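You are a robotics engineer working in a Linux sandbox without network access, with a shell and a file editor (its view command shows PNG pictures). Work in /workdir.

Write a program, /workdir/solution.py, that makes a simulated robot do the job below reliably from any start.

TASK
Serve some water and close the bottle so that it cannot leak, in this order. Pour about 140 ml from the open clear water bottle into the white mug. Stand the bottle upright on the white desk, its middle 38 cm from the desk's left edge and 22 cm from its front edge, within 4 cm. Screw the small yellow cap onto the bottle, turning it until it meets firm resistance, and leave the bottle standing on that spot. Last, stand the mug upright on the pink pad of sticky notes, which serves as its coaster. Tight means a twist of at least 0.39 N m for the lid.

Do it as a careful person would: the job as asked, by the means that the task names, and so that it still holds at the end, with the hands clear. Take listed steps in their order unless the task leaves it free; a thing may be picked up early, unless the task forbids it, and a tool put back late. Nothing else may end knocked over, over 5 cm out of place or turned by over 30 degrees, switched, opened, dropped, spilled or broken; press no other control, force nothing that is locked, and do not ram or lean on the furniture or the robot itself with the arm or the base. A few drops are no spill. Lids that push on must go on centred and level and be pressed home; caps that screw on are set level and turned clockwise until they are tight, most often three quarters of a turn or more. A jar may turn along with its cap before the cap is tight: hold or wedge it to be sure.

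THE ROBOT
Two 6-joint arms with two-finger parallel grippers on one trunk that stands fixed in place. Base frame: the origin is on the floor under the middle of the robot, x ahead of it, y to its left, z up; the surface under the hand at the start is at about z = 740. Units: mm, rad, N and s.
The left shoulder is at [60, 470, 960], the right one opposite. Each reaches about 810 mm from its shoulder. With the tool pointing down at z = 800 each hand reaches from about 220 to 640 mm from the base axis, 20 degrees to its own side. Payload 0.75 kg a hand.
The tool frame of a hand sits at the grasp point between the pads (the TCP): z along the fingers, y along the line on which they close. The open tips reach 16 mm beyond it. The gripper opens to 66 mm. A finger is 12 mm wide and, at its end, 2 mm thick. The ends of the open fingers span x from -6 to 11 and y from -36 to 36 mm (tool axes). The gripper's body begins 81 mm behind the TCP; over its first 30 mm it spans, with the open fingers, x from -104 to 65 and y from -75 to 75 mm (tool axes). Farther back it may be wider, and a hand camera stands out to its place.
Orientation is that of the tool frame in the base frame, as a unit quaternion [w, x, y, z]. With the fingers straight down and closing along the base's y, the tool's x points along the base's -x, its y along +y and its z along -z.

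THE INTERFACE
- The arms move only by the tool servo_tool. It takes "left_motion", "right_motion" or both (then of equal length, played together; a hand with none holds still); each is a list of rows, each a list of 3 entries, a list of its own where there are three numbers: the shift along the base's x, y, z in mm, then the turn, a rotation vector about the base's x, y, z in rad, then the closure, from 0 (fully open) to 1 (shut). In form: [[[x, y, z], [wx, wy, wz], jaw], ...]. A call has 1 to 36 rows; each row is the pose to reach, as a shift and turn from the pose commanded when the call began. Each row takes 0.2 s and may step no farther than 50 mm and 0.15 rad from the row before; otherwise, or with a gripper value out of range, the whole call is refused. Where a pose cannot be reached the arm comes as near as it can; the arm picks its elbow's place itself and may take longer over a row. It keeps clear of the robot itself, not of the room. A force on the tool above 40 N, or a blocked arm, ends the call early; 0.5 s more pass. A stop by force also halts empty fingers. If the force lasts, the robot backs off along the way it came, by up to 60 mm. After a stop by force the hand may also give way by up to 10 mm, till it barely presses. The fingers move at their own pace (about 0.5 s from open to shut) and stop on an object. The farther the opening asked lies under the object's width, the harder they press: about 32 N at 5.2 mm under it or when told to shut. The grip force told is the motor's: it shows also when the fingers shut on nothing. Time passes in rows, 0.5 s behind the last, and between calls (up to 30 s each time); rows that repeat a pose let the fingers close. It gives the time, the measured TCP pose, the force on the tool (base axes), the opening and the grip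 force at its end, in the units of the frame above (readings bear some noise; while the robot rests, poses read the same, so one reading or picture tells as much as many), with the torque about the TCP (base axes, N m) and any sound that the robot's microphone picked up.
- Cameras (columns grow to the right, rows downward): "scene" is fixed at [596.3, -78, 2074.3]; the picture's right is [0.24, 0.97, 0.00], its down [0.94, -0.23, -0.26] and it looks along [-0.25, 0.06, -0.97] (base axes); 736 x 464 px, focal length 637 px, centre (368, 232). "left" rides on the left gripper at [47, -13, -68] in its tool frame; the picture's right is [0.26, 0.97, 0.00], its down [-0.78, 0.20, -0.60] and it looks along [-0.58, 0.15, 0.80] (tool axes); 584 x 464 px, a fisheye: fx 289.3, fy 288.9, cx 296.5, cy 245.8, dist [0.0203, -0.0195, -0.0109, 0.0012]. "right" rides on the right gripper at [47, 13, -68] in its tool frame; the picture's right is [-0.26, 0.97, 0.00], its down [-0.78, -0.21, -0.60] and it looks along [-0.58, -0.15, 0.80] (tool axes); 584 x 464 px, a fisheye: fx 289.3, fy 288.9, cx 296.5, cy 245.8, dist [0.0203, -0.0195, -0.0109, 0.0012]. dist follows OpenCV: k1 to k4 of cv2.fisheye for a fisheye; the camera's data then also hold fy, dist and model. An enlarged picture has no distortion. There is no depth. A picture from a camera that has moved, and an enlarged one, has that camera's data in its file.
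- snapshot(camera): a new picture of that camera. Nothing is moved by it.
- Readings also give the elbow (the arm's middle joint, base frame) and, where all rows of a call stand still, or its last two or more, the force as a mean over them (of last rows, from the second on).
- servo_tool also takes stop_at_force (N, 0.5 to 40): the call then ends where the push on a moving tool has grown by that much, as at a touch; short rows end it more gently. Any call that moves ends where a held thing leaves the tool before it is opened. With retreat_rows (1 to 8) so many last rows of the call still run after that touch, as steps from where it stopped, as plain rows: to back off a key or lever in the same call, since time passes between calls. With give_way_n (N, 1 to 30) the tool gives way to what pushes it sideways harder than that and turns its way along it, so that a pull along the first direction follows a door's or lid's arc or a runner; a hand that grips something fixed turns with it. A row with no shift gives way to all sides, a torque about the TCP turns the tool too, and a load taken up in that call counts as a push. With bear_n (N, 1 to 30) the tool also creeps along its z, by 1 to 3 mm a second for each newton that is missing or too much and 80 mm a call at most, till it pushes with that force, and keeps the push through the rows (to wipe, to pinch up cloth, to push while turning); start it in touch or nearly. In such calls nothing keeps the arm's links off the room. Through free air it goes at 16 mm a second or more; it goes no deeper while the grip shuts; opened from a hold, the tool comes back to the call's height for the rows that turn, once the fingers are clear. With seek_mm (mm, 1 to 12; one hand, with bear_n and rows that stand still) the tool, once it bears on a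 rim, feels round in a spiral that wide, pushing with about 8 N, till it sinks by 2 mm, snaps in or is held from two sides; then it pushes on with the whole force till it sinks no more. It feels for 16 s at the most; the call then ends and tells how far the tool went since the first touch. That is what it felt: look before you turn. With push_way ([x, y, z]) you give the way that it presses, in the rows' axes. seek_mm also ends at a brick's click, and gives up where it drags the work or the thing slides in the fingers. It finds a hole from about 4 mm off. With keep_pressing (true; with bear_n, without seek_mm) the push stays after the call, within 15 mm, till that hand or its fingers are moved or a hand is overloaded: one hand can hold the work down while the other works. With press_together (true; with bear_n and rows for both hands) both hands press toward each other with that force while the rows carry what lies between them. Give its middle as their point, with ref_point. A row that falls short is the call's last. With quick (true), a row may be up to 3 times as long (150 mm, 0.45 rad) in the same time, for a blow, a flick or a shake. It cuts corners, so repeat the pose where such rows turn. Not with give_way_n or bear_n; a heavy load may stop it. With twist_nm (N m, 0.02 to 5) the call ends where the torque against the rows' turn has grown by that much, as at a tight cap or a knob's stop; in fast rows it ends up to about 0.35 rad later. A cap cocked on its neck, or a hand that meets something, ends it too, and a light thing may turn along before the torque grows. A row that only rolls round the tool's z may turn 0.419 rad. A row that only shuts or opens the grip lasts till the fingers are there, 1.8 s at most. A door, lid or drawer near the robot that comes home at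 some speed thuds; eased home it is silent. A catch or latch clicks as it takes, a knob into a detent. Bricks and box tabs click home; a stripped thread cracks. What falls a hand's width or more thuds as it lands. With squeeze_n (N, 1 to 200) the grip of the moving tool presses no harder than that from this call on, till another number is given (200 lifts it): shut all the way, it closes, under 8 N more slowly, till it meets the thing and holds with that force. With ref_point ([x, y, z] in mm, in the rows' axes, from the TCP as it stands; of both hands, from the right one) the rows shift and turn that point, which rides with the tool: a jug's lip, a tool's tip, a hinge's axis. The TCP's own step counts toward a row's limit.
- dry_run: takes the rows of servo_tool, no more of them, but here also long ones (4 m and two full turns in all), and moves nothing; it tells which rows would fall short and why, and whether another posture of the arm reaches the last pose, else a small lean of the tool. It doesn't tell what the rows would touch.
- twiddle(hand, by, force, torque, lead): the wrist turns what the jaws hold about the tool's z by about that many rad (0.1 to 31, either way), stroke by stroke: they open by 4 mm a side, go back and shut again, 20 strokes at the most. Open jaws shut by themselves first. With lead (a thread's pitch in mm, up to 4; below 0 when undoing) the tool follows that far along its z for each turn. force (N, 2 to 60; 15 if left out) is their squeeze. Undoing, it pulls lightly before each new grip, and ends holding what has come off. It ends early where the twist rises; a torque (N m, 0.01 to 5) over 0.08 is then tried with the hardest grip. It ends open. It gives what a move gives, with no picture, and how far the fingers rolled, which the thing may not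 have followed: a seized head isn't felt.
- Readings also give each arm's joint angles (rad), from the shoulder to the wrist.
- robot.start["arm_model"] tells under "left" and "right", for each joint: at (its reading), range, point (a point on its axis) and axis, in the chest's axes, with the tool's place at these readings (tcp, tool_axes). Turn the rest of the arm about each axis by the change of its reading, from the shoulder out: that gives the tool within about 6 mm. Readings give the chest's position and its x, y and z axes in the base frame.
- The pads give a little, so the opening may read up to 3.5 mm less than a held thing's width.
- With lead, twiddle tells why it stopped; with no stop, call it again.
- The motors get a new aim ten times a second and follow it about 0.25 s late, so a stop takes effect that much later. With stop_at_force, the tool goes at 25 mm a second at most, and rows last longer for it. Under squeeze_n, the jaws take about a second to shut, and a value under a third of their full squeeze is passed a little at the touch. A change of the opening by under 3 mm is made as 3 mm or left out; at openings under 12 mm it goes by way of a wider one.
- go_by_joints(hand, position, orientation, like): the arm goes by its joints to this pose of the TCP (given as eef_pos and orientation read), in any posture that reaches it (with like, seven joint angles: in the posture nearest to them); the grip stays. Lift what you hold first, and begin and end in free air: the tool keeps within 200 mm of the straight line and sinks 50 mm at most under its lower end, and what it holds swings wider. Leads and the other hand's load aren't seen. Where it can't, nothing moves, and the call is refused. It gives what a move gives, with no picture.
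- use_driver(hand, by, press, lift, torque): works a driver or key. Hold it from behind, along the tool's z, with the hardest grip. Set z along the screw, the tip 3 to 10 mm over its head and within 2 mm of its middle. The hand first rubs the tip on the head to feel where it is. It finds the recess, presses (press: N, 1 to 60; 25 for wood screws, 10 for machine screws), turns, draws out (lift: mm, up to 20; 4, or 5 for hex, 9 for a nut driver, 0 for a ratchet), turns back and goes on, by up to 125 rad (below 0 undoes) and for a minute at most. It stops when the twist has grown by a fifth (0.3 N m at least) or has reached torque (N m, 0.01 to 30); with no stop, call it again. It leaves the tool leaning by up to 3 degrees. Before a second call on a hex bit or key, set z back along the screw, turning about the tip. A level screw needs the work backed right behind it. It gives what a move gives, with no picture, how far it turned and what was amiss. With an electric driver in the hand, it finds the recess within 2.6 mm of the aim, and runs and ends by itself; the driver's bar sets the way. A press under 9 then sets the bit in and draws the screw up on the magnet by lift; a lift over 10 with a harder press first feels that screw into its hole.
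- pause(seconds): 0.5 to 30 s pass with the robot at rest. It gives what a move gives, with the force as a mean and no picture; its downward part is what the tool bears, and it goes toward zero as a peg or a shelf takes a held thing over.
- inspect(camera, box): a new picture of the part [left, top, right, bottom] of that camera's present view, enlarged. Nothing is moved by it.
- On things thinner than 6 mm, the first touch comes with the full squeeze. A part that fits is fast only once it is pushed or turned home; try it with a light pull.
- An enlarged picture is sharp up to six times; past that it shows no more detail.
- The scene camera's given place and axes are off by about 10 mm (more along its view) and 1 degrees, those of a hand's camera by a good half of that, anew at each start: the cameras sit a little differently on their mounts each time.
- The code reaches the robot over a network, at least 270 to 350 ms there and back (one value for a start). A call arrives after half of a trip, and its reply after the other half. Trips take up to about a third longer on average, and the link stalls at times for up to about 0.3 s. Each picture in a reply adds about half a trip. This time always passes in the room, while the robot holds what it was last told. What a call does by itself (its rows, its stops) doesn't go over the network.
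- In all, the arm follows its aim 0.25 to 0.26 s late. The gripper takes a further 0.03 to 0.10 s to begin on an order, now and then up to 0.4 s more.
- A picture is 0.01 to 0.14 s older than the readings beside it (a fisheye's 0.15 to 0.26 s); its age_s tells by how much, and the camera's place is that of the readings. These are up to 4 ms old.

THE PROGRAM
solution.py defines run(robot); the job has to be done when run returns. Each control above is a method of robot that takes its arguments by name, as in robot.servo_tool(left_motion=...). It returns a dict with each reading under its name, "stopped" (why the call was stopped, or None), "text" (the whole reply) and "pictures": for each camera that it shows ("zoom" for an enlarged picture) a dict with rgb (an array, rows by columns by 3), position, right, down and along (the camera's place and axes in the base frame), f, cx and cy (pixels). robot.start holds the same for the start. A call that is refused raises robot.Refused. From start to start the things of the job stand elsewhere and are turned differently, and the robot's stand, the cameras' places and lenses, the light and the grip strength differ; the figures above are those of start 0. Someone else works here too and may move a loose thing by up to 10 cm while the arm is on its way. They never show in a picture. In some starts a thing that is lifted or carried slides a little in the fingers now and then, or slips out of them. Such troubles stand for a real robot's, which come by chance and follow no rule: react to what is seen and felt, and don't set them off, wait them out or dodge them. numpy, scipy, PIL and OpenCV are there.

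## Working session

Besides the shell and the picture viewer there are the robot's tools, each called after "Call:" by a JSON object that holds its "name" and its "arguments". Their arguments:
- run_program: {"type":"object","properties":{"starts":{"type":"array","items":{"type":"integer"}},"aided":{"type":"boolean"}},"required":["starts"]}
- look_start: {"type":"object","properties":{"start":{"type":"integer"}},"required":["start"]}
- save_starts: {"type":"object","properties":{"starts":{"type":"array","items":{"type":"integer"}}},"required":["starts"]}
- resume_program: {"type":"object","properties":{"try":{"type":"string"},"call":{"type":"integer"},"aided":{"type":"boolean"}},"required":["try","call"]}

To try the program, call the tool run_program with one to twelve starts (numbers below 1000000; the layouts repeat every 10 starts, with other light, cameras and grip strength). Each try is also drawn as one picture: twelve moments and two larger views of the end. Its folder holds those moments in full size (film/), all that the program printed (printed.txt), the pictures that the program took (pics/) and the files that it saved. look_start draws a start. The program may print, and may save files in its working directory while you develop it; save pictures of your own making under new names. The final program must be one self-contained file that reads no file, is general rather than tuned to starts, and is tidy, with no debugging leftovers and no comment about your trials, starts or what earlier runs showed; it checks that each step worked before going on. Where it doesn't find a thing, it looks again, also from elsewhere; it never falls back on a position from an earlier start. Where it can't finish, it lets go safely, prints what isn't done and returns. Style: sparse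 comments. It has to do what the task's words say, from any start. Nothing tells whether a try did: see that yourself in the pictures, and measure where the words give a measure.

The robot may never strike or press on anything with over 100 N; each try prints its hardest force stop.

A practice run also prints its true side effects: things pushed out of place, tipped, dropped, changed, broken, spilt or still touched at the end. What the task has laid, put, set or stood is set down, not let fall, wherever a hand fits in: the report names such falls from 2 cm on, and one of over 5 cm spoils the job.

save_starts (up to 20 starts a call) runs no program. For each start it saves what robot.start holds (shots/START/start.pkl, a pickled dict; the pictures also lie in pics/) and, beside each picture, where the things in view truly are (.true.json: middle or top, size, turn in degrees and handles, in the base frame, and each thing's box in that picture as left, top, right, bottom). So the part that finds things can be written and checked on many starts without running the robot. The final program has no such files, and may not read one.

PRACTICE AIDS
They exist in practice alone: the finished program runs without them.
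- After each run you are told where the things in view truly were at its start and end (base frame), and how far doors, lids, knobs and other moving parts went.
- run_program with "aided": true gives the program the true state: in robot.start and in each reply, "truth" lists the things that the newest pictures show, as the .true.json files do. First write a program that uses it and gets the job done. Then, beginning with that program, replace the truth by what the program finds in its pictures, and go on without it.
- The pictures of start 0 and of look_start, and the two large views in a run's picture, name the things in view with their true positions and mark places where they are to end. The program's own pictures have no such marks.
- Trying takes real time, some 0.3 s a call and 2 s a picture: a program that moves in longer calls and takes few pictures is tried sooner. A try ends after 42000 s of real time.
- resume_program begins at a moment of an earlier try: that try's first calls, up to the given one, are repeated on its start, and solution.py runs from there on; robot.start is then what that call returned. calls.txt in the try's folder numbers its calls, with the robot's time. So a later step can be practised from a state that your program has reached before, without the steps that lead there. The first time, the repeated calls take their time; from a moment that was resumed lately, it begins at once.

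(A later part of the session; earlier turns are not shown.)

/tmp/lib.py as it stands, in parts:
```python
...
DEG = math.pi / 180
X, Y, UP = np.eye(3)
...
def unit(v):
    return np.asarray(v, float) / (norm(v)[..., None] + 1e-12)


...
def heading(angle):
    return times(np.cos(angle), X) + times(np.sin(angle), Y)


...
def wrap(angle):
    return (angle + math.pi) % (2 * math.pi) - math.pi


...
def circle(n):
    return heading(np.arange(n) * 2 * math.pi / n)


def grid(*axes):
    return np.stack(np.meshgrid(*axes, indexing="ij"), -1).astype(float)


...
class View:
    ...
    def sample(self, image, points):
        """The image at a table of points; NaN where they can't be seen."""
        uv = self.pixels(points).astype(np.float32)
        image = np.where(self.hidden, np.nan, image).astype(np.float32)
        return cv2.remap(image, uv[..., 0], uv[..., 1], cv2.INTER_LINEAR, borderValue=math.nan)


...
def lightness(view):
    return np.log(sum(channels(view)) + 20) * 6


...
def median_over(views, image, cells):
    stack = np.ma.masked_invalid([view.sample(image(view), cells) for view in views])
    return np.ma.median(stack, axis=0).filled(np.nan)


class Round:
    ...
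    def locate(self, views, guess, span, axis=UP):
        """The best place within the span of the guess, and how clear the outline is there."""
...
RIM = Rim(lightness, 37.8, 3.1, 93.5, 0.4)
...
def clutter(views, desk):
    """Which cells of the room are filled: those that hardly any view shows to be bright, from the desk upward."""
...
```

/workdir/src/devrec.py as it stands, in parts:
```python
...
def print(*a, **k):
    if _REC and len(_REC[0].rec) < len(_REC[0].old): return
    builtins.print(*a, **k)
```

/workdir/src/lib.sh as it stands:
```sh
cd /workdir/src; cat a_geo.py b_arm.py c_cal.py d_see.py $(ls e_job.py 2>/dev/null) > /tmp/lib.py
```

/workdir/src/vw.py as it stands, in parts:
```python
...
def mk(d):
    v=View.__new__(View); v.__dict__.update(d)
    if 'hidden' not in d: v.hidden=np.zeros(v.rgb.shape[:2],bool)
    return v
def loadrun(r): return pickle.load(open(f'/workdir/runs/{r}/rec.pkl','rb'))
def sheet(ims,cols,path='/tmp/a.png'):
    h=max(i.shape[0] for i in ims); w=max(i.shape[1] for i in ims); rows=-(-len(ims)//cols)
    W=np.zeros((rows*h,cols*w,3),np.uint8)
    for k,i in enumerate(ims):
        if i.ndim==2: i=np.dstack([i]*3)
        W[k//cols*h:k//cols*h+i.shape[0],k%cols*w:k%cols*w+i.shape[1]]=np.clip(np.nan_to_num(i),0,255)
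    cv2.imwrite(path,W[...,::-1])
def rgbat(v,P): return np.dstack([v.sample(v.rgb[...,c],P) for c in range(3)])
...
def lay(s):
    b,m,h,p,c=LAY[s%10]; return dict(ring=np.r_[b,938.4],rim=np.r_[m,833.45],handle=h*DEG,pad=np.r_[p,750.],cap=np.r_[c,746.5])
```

View /tmp/a.png

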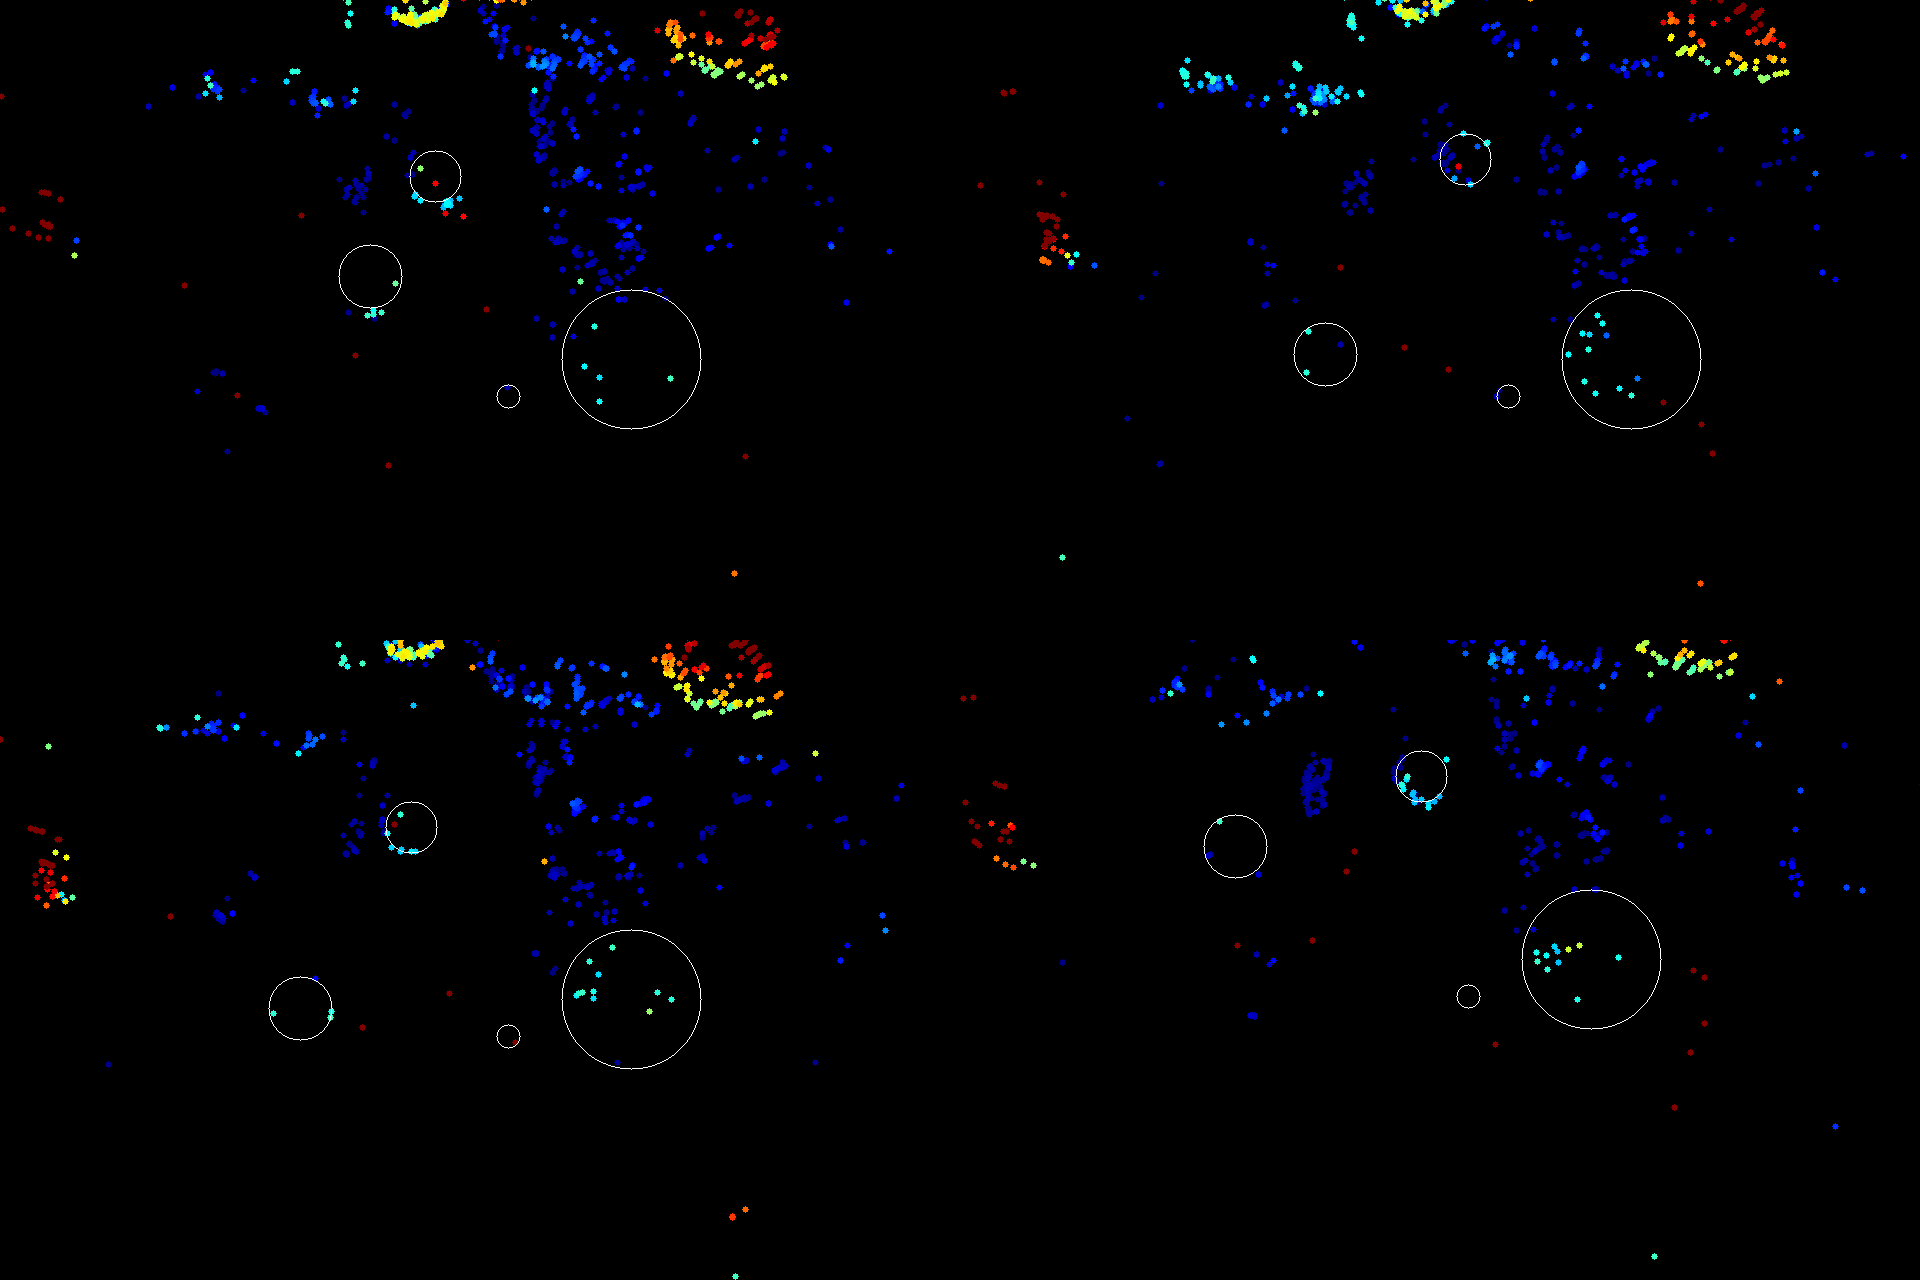

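```bash
cd /workdir; cat > /tmp/m.py <<'EOF'
import sys; sys.path.insert(0,'/workdir/src')
from vw import *
ims=[]
for s in (10,12,16,17,19):
    V=[mk(v) for v in loadrun(f'019_start{s}')['V']['survey']]
    T=lay(s); t=time.time()
    h=clutter(V,740).sum(2)*10.
    g=ndimage.grey_closing(h,5)
    g=ndimage.median_filter(g,9)*(g>0)
    i,j=int(T['cap'][0]/10),int((T['cap'][1]+700)/10)
    print(s); print(g[i-6:i+42:2,j-32:j:2].T.astype(int))
V=[mk(v) for v in loadrun(f'019_start10')['V']['survey']]
import warnings; warnings.simplefilter('ignore')
for z in (760,790,820,850):
    P=grid(np.arange(300,-150,-1.5),np.arange(450,-520,-1.5),[z])[:,:,0]
    ims.append(255*(np.nanmean(np.array([rgbat(v,P) for v in V]),0)/255)**.5)
sheet(ims,2)
EOF
python3 /tmp/m.py
```

```text
10
[[  0  10  20  30  30  30  30   0   0   0   0   0   0   0   0   0   0   0   0   0 210 210 210 210]
 [  0   0  30  30  40  40  40  30   0   0   0   0  10   0   0   0   0   0   0   0 210 210 210 210]
 [  0   0  30  50  50  50  50  40  30   0   0  30  30  20   0   0   0   0   0   0 210 210 210 210]
 [  0  10  50  60  60  70  70  60  40  30  30  30  30  30  10   0   0   0   0   0 210 210 210 210]
 [  0  10  60  70  90  90  90  80  60  40  30  30  30  20  20   0   0   0   0   0  30 210 210 210]
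 [  0  20  70  90  90 100 110 100  80  50  30  20  20  20  20  20  20  10  20  20  30  30 210 210]
 [  0  40  90 100 110 120 120 110 100  70  30  20  20  20  30  30  30  30  30  30  30  20  40 210]
 [  0  70 100 110 120 130 130 130 110  90  30  30  30  30  30  40  40  40  40  40  30  20  20 210]
 [  0  70 110 120 130 130 140 140 130  90  50  40  40  40  50  50  50  50  40  40  30  20  20  20]
 [  0   0 110 130 140 140 150 140 140  80  50  40  50  60  60  60  60  60  50  40  30  20  20  20]
 [  0   0 120 130 140 150 150 150 140  70  50  50  60  70  80  80  80  70  60  50  30  20  20  20]
 [  0   0   0 130 140 150 150 150  90  50  30  30  60  80  80  90  80  80  60  50  20  20  20  20]
 [  0   0   0   0 110 140 120  70  30  20  20  20  20  80  80  80  80  80  60  30  20  20  20  20]
 [  0   0   0   0   0   0   0   0   0   0   0   0   0   0  80  80  70  60  40   0   0   0   0   0]
 [  0   0   0   0   0   0   0   0   0   0   0   0   0   0   0   0   0   0   0   0   0   0   0   0]
 [  0   0   0   0   0   0   0   0   0   0   0   0   0   0   0   0   0   0   0   0   0   0   0   0]]
12
[[  0   0  10  20  20  20  20  20  10   0   0   0   0   0   0   0   0   0   0   0 210 210 210 210]
 [ 20  20  20  30  40  40  40  30  30   0   0   0  20  10   0   0   0   0   0   0 210 210 210 210]
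 [ 20  20  30  40  50  50  50  50  40  30  30  30  30  30  10   0   0   0   0   0 210 210 210 210]
 [ 30  30  40  50  60  60  60  60  50  40  40  40  40  40  30   0   0   0   0   0 210 210 210 210]
 [  0  30  50  60  70  70  80  70  60  50  50  50  40  40  30   0   0   0   0   0  30 210 210 210]
 [  0  50  70  70  80  90  90  90  80  50  50  50  50  40  40  30  20  10  20  30  30  40 210 210]
 [  0  60  70  90  90 100 100 100  90  70  50  50  50  40  40  40  30  30  30  30  30  30 210 210]
 [  0  70  90  90 100 110 120 120 110  80  70  50  50  50  50  50  50  40  40  40  30  30  30 210]
 [  0  70  90 100 110 120 130 130 120 100  70  70  70  60  60  60  60  60  50  40  30  20  20  20]
 [  0   0 100 110 120 130 130 130 130 100  70  70  70  70  70  70  70  60  50  40  20  20  20  20]
 [  0   0 100 120 130 140 140 140 130  90  70  70  70  80  80  80  80  70  50  20   0   0   0   0]
 [  0   0   0 110 130 130 140 140 130  80  60  60  80  90  90  90  80  70  20  20   0   0   0   0]
 [  0   0   0   0 120 130 140 130  60  10  10  10  60  90  90  90  90  50  20   0   0   0   0   0]
 [  0   0   0   0   0   0   0   0  10  10  10   0   0  10  90  90  20   0   0   0   0   0   0   0]
 [  0   0   0   0   0   0   0   0   0   0   0   0   0   0   0   0   0   0   0   0   0   0   0   0]
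 [  0   0   0   0   0   0   0   0   0   0   0   0   0   0   0   0   0   0   0   0   0   0   0   0]]
16
[[  0   0  20  20  30  30  30  30   0   0   0   0   0   0   0   0   0   0   0   0 210 210 210 210]
 [ 20  20  30  30  40  40  40  40  30   0   0   0  10  10   0   0   0   0   0   0 210 210 210 210]
 [ 30  30  40  40  50  50  50  50  40  30  20  30  30  30  20   0   0   0   0   0 210 210 210 210]
 [ 40  40  40  60  60  60  60  60  50  40  40  40  40  40  30   0   0   0   0   0 210 210 210 210]
 [  0  40  60  70  70  80  80  80  60  60  50  50  40  40  30   0   0   0   0   0  30 210 210 210]
 [  0  40  60  70  80  90  90 100  80  60  60  50  50  40  40  30  20  10  20  20  30  30 210 210]
 [  0  40  70  90 100 100 110 110 100  80  60  60  50  40  40  40  30  30  30  30  30  30  30 210]
 [  0   0  90  90 110 110 120 120 110 100  60  60  60  50  50  50  50  50  40  40  30  20  20  30]
 [  0   0  90 100 120 120 130 130 120 100  60  60  60  60  60  60  60  60  50  40  30  20  20  20]
 [  0   0 100 110 130 130 140 140 130 110  60  60  60  60  70  70  70  60  50  40  30  20  20  20]
 [  0   0 110 120 130 140 140 140 140 100  60  60  60  60  70  70  70  60  40  40  20  20  20  20]
 [  0   0   0 120 130 140 140 140 120  80  50  40  40  40  40  10  10  10  30  20  20  10  20  20]
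 [  0   0   0   0 130 130 140 120  80  40  10  10   0   0   0   0   0   0   0   0  10   0   0   0]
 [  0   0   0   0   0   0   0   0   0   0   0   0   0   0   0   0   0   0   0   0   0   0   0   0]
 [  0   0   0   0   0   0   0   0   0   0   0   0   0   0   0   0   0   0   0   0   0   0   0   0]
 [  0   0   0   0   0   0   0   0   0   0   0   0   0   0   0   0   0   0   0   0   0   0   0   0]]
17
[[  0   0  10  10  30  40  40  40  40  20   0   0   0   0   0   0   0   0   0   0 210 210 210 210]
 [  0   0  10  20  30  50  50  50  50  40  30  20  20  20   0   0   0   0   0   0 210 210 210 210]
 [  0   0  10  30  50  50  60  70  60  60  50  40  40  30  20   0   0   0   0   0 210 210 210 210]
 [  0   0  20  40  60  70  80  80  70  70  60  60  50  30  30   0   0   0   0   0  10 210 210 210]
 [  0   0  30  60  70  80  90 100  80  80  70  60  50  30  30   0   0   0   0   0  30 210 210 210]
 [  0   0  60  70  80 100 100 110 100  80  70  60  30  30  30  30  20  10  10  20  30  30 210 210]
 [  0   0  70  90 100 110 120 120 120 100  70  30  30  30  30  30  30  20  30  30  30  30  30 210]
 [  0   0  80 100 120 120 130 130 120 120  50  30  30  30  30  30  40  40  40  40  30  30  30  30]
 [  0   0 100 110 120 130 140 140 130 120  70  50  40  40  50  50  50  50  50  40  40  30  20  20]
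 [  0   0 110 120 130 140 140 140 140 120  70  50  50  50  60  60  70  70  60  50  40  20  20  20]
 [  0   0 100 130 140 140 150 150 140 110  50  50  50  70  70  70  80  70  70  60  40  20  20  20]
 [  0   0   0 110 130 140 150 150 140  70  50  50  60  70  80  80  80  80  70  50  40  20  20  20]
 [  0   0   0   0  60 140 140 140  60  50  20  20  40  80  80  90  80  80  70  50  30  20  20  20]
 [  0   0   0   0   0   0   0   0  10   0   0   0   0   0  80  90  80  70  50  30  20  20  20  20]
 [  0   0   0   0   0   0   0   0   0   0   0   0   0   0   0   0  40  30  10  10  10  10  10  10]
 [  0   0   0   0   0   0   0   0   0   0   0   0   0   0   0   0   0   0   0   0   0   0   0   0]]
19
[[  0   0  10  20  20  20  20  10   0   0   0   0   0   0   0   0   0   0   0   0 210 210 210 210]
 [  0   0  10  20  30  30  30  30  10   0   0   0  10  10   0   0   0   0   0   0 210 210 210 210]
 [  0   0  20  30  30  40  40  40  40  20  20  20  30  30  20   0   0   0   0   0 210 210 210 210]
 [  0   0  20  30  40  50  50  50  40  40  30  30  30  30  20   0   0   0   0   0 210 210 210 210]
 [  0   0  30  40  50  60  70  70  60  40  40  40  20  20  20   0   0   0   0   0  30 210 210 210]
 [  0   0  40  60  70  80  90  90  80  40  40  20  20  20  20  20  20  10  20  20  30  30 210 210]
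 [  0   0  60  70  90  90 100 100 100  70  40  20  20  20  20  20  20  20  30  30  30  30  30 210]
 [  0   0  80  90 100 100 110 110 110  80  40  20  20  20  30  30  30  40  40  30  30  30  30  30]
 [  0   0  90 100 110 110 120 120 110 100  50  40  30  40  40  40  50  50  40  40  30  20  20  20]
 [  0   0 100 110 120 120 130 130 120 100  50  40  40  50  60  60  60  60  50  40  30  10  10  20]
 [  0   0 100 110 120 130 140 130 130  70  50  40  50  60  70  70  70  70  60  50  20  10  10  10]
 [  0   0   0 110 120 130 130 130 110  50  40  40  50  70  80  80  80  70  60  40  10   0   0   0]
 [  0   0   0   0 110 120 120 100  40  20  20  20  20  70  80  80  80  70  60  20   0   0   0   0]
 [  0   0   0   0   0   0   0   0   0   0   0   0   0   0  80  80  70  60  20   0   0   0   0   0]
 [  0   0   0   0   0   0   0   0   0   0   0   0   0   0   0   0   0   0   0   0   0   0   0   0]
 [  0   0   0   0   0   0   0   0   0   0   0   0   0   0   0   0   0   0   0   0   0   0   0   0]]
```

View /tmp/a.png

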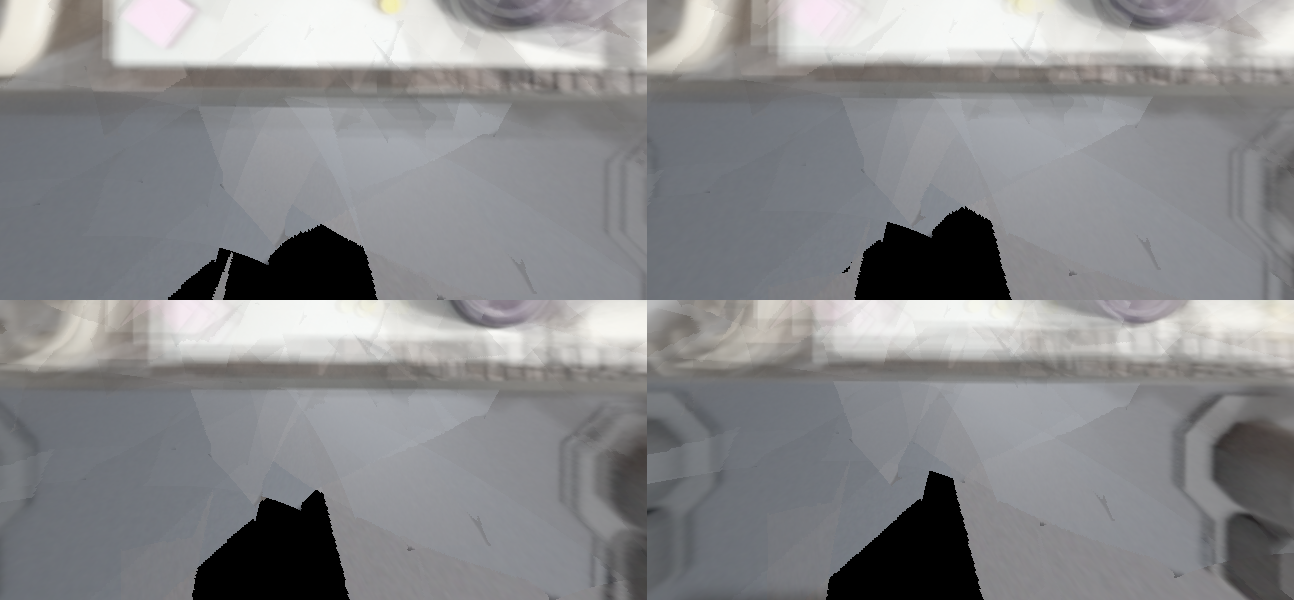

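```bash
cd /workdir; cat > /tmp/m.py <<'EOF'
import sys; sys.path.insert(0,'/workdir/src')
from vw import *
ims=[]
for s in (10,13,15,17,19):
    V=[mk(v) for v in loadrun(f'019_start{s}')['V']['survey']]
    T=lay(s)
    rim,sc=RIM.locate(V,T['rim'],(8,8,8))
    h=heading(T['handle']); n=np.cross(UP,h)
    # side views
    side=sorted(V,key=lambda v:-abs(unit(rim-v.p)@n))
    k=0
    for v in side:
        g=grid(np.arange(10,-110,-.5),np.arange(-20,100,.5))
        P=rim+g[...,:1]*UP+g[...,1:]*h
        im=rgbat(v,P)
        if np.isnan(im).mean()<.1:
            ims.append(im); k+=1
        if k==3: break
    for z in (-12,-25,-45):
        g=grid(np.arange(-60,60,.5),np.arange(-20,100,.5))
        P=rim+g[...,:1]*n+g[...,1:]*h+UP*z
        def edges(v):
            l=lightness(v); return np.tanh(np.hypot(*np.gradient(l))*3)
        ims.append(median_over(V,edges,P)*255)
sheet(ims,6)
EOF
python3 /tmp/m.py
```

```text
(no output)
```

View /tmp/a.png

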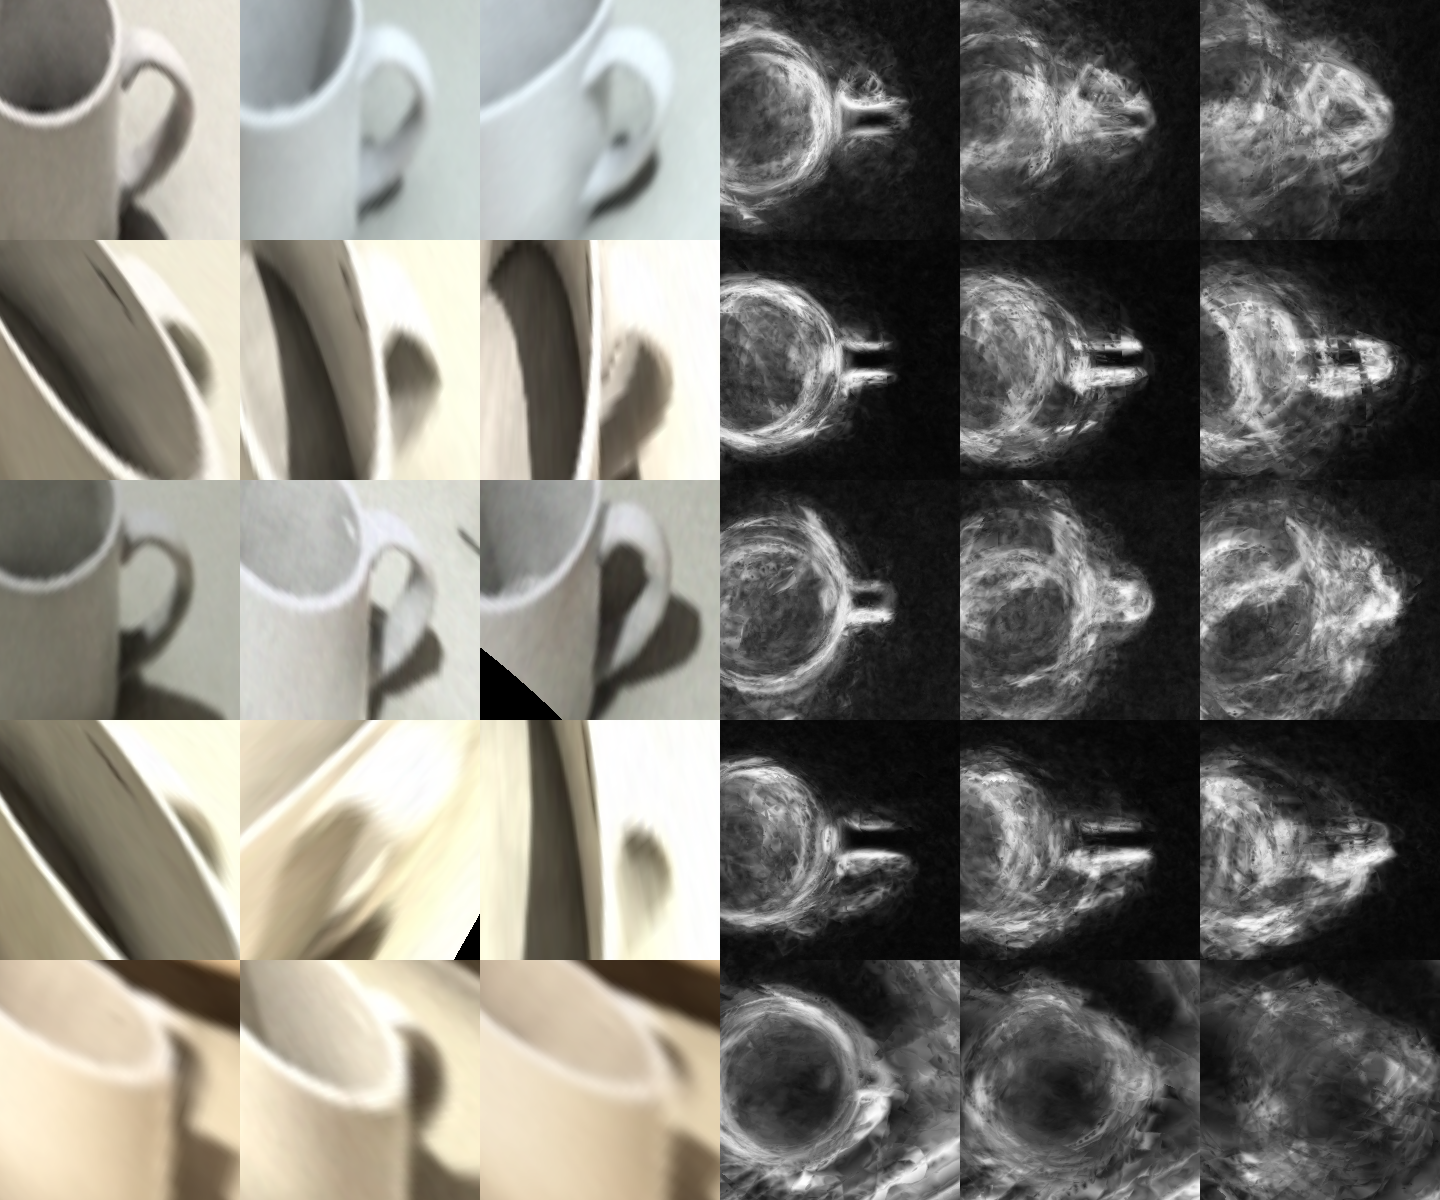

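```bash
cd /workdir; cat >> src/d_see.py <<'EOF'


def handle_scores(views, rim):
    """For each of 72 directions, how clearly the top of a handle stands out there as a bright bar."""
    out = circle(72)[:, None]
    spine = rim + np.array([45, 48, 51, 54, 57, 60, 63, 66])[:, None] * out - np.array([7, 6, 6, 6, 7, 8, 10, 12])[:, None] * UP
    across, scores = np.cross(UP, out), []
    for view in views:
        light = lightness(view)
        middle, *sides = (view.sample(light, spine + across * k) for k in (0, -11, 11))
        rise = np.nan_to_num(np.tanh(2 * (middle - np.array(sides)))).mean(2)
        scores.append(rise.min(0) + 0.3 * rise.max(0))
    return np.mean(scores, 0)
EOF
sh src/lib.sh; cat > /tmp/m.py <<'EOF'
import sys; sys.path.insert(0,'/workdir/src')
from vw import *
ims=[]
for s in range(10,20):
    V=[mk(v) for v in loadrun(f'019_start{s}')['V']['survey']]
    T=lay(s)
    rim,sc=RIM.locate(V,T['rim'],(8,8,8))
    def res(vs):
        h=handle_scores(vs,rim); k=h.argmax(); far=np.abs(wrap((np.arange(72)-k)*5*DEG))>25*DEG
        return int(wrap(k*5*DEG-T['handle'])/DEG),round(h[k],2),round(h[far].max(),2)
    print(s,res(V),[res([v])[0] for v in V if not np.isnan(v.sample(v.rgb[...,0],(rim+circle(12)*60)[None])).any()])
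EOF
python3 /tmp/m.py
```

```text
10 (0, np.float32(0.73), np.float32(0.06)) [3, 0, 3, 3, 119, 0, 0, 0, 0, 0, -6, 0]
11 (0, np.float32(0.55), np.float32(0.06)) [-180, 4, 4, 4, 0, 0, 0, 0, 4, -4, 0]
12 (0, np.float32(0.53), np.float32(0.01)) [5, 5, -19, -4, 0, -4, 0]
13 (0, np.float32(0.49), np.float32(-0.0)) [0, 29, 0, 0, 0, 0, 0, 0, -36, 0]
14 (0, np.float32(0.59), np.float32(0.03)) [16, 0, 6, 0, 0, -23, 0, -3, -3, -153, -3]
15 (0, np.float32(0.55), np.float32(-0.01)) [-3, -3, 0, -3, 0, -3, 31, 0, 0]
16 (-1, np.float32(0.37), np.float32(0.02)) [4, 4, -1, -56, -60, -1]
17 (1, np.float32(0.45), np.float32(0.02)) [-3, 27, -3, -3, -3, 47, 1, 1]
18 (-3, np.float32(0.61), np.float32(0.09)) [0, -9, -9, -9, -113, -3, -3, 0]
19 (33, np.float32(0.08), np.float32(0.06)) [33, 0, 0, 33, 29, 0, 99, 4, 4, 0, 0]
```

```bash
cd /workdir; cat > /tmp/m.py <<'EOF'
import sys; sys.path.insert(0,'/workdir/src')
from vw import *
ims=[]
V=[mk(v) for v in loadrun(f'019_start10')['V']['survey']]
import warnings; warnings.simplefilter('ignore')
for z in (620,680,740,800,860,920,980,1020):
    P=grid(np.arange(800,50,-1.5),np.arange(750,150,-1.5),[z])[:,:,0]
    im=np.nanmean(np.array([rgbat(v,P) for v in V]),0).astype(np.float32)
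    im=np.nan_to_num(im).astype(np.uint8).copy()
    for y in (300,400,500): cv2.line(im,(int((750-y)/1.5),0),(int((750-y)/1.5),500),(255,0,0))
    cv2.putText(im,str(z),(5,20),0,.7,(255,255,0),2)
    ims.append(im)
sheet(ims,4)
EOF
python3 /tmp/m.py
```

```text
(no output)
```

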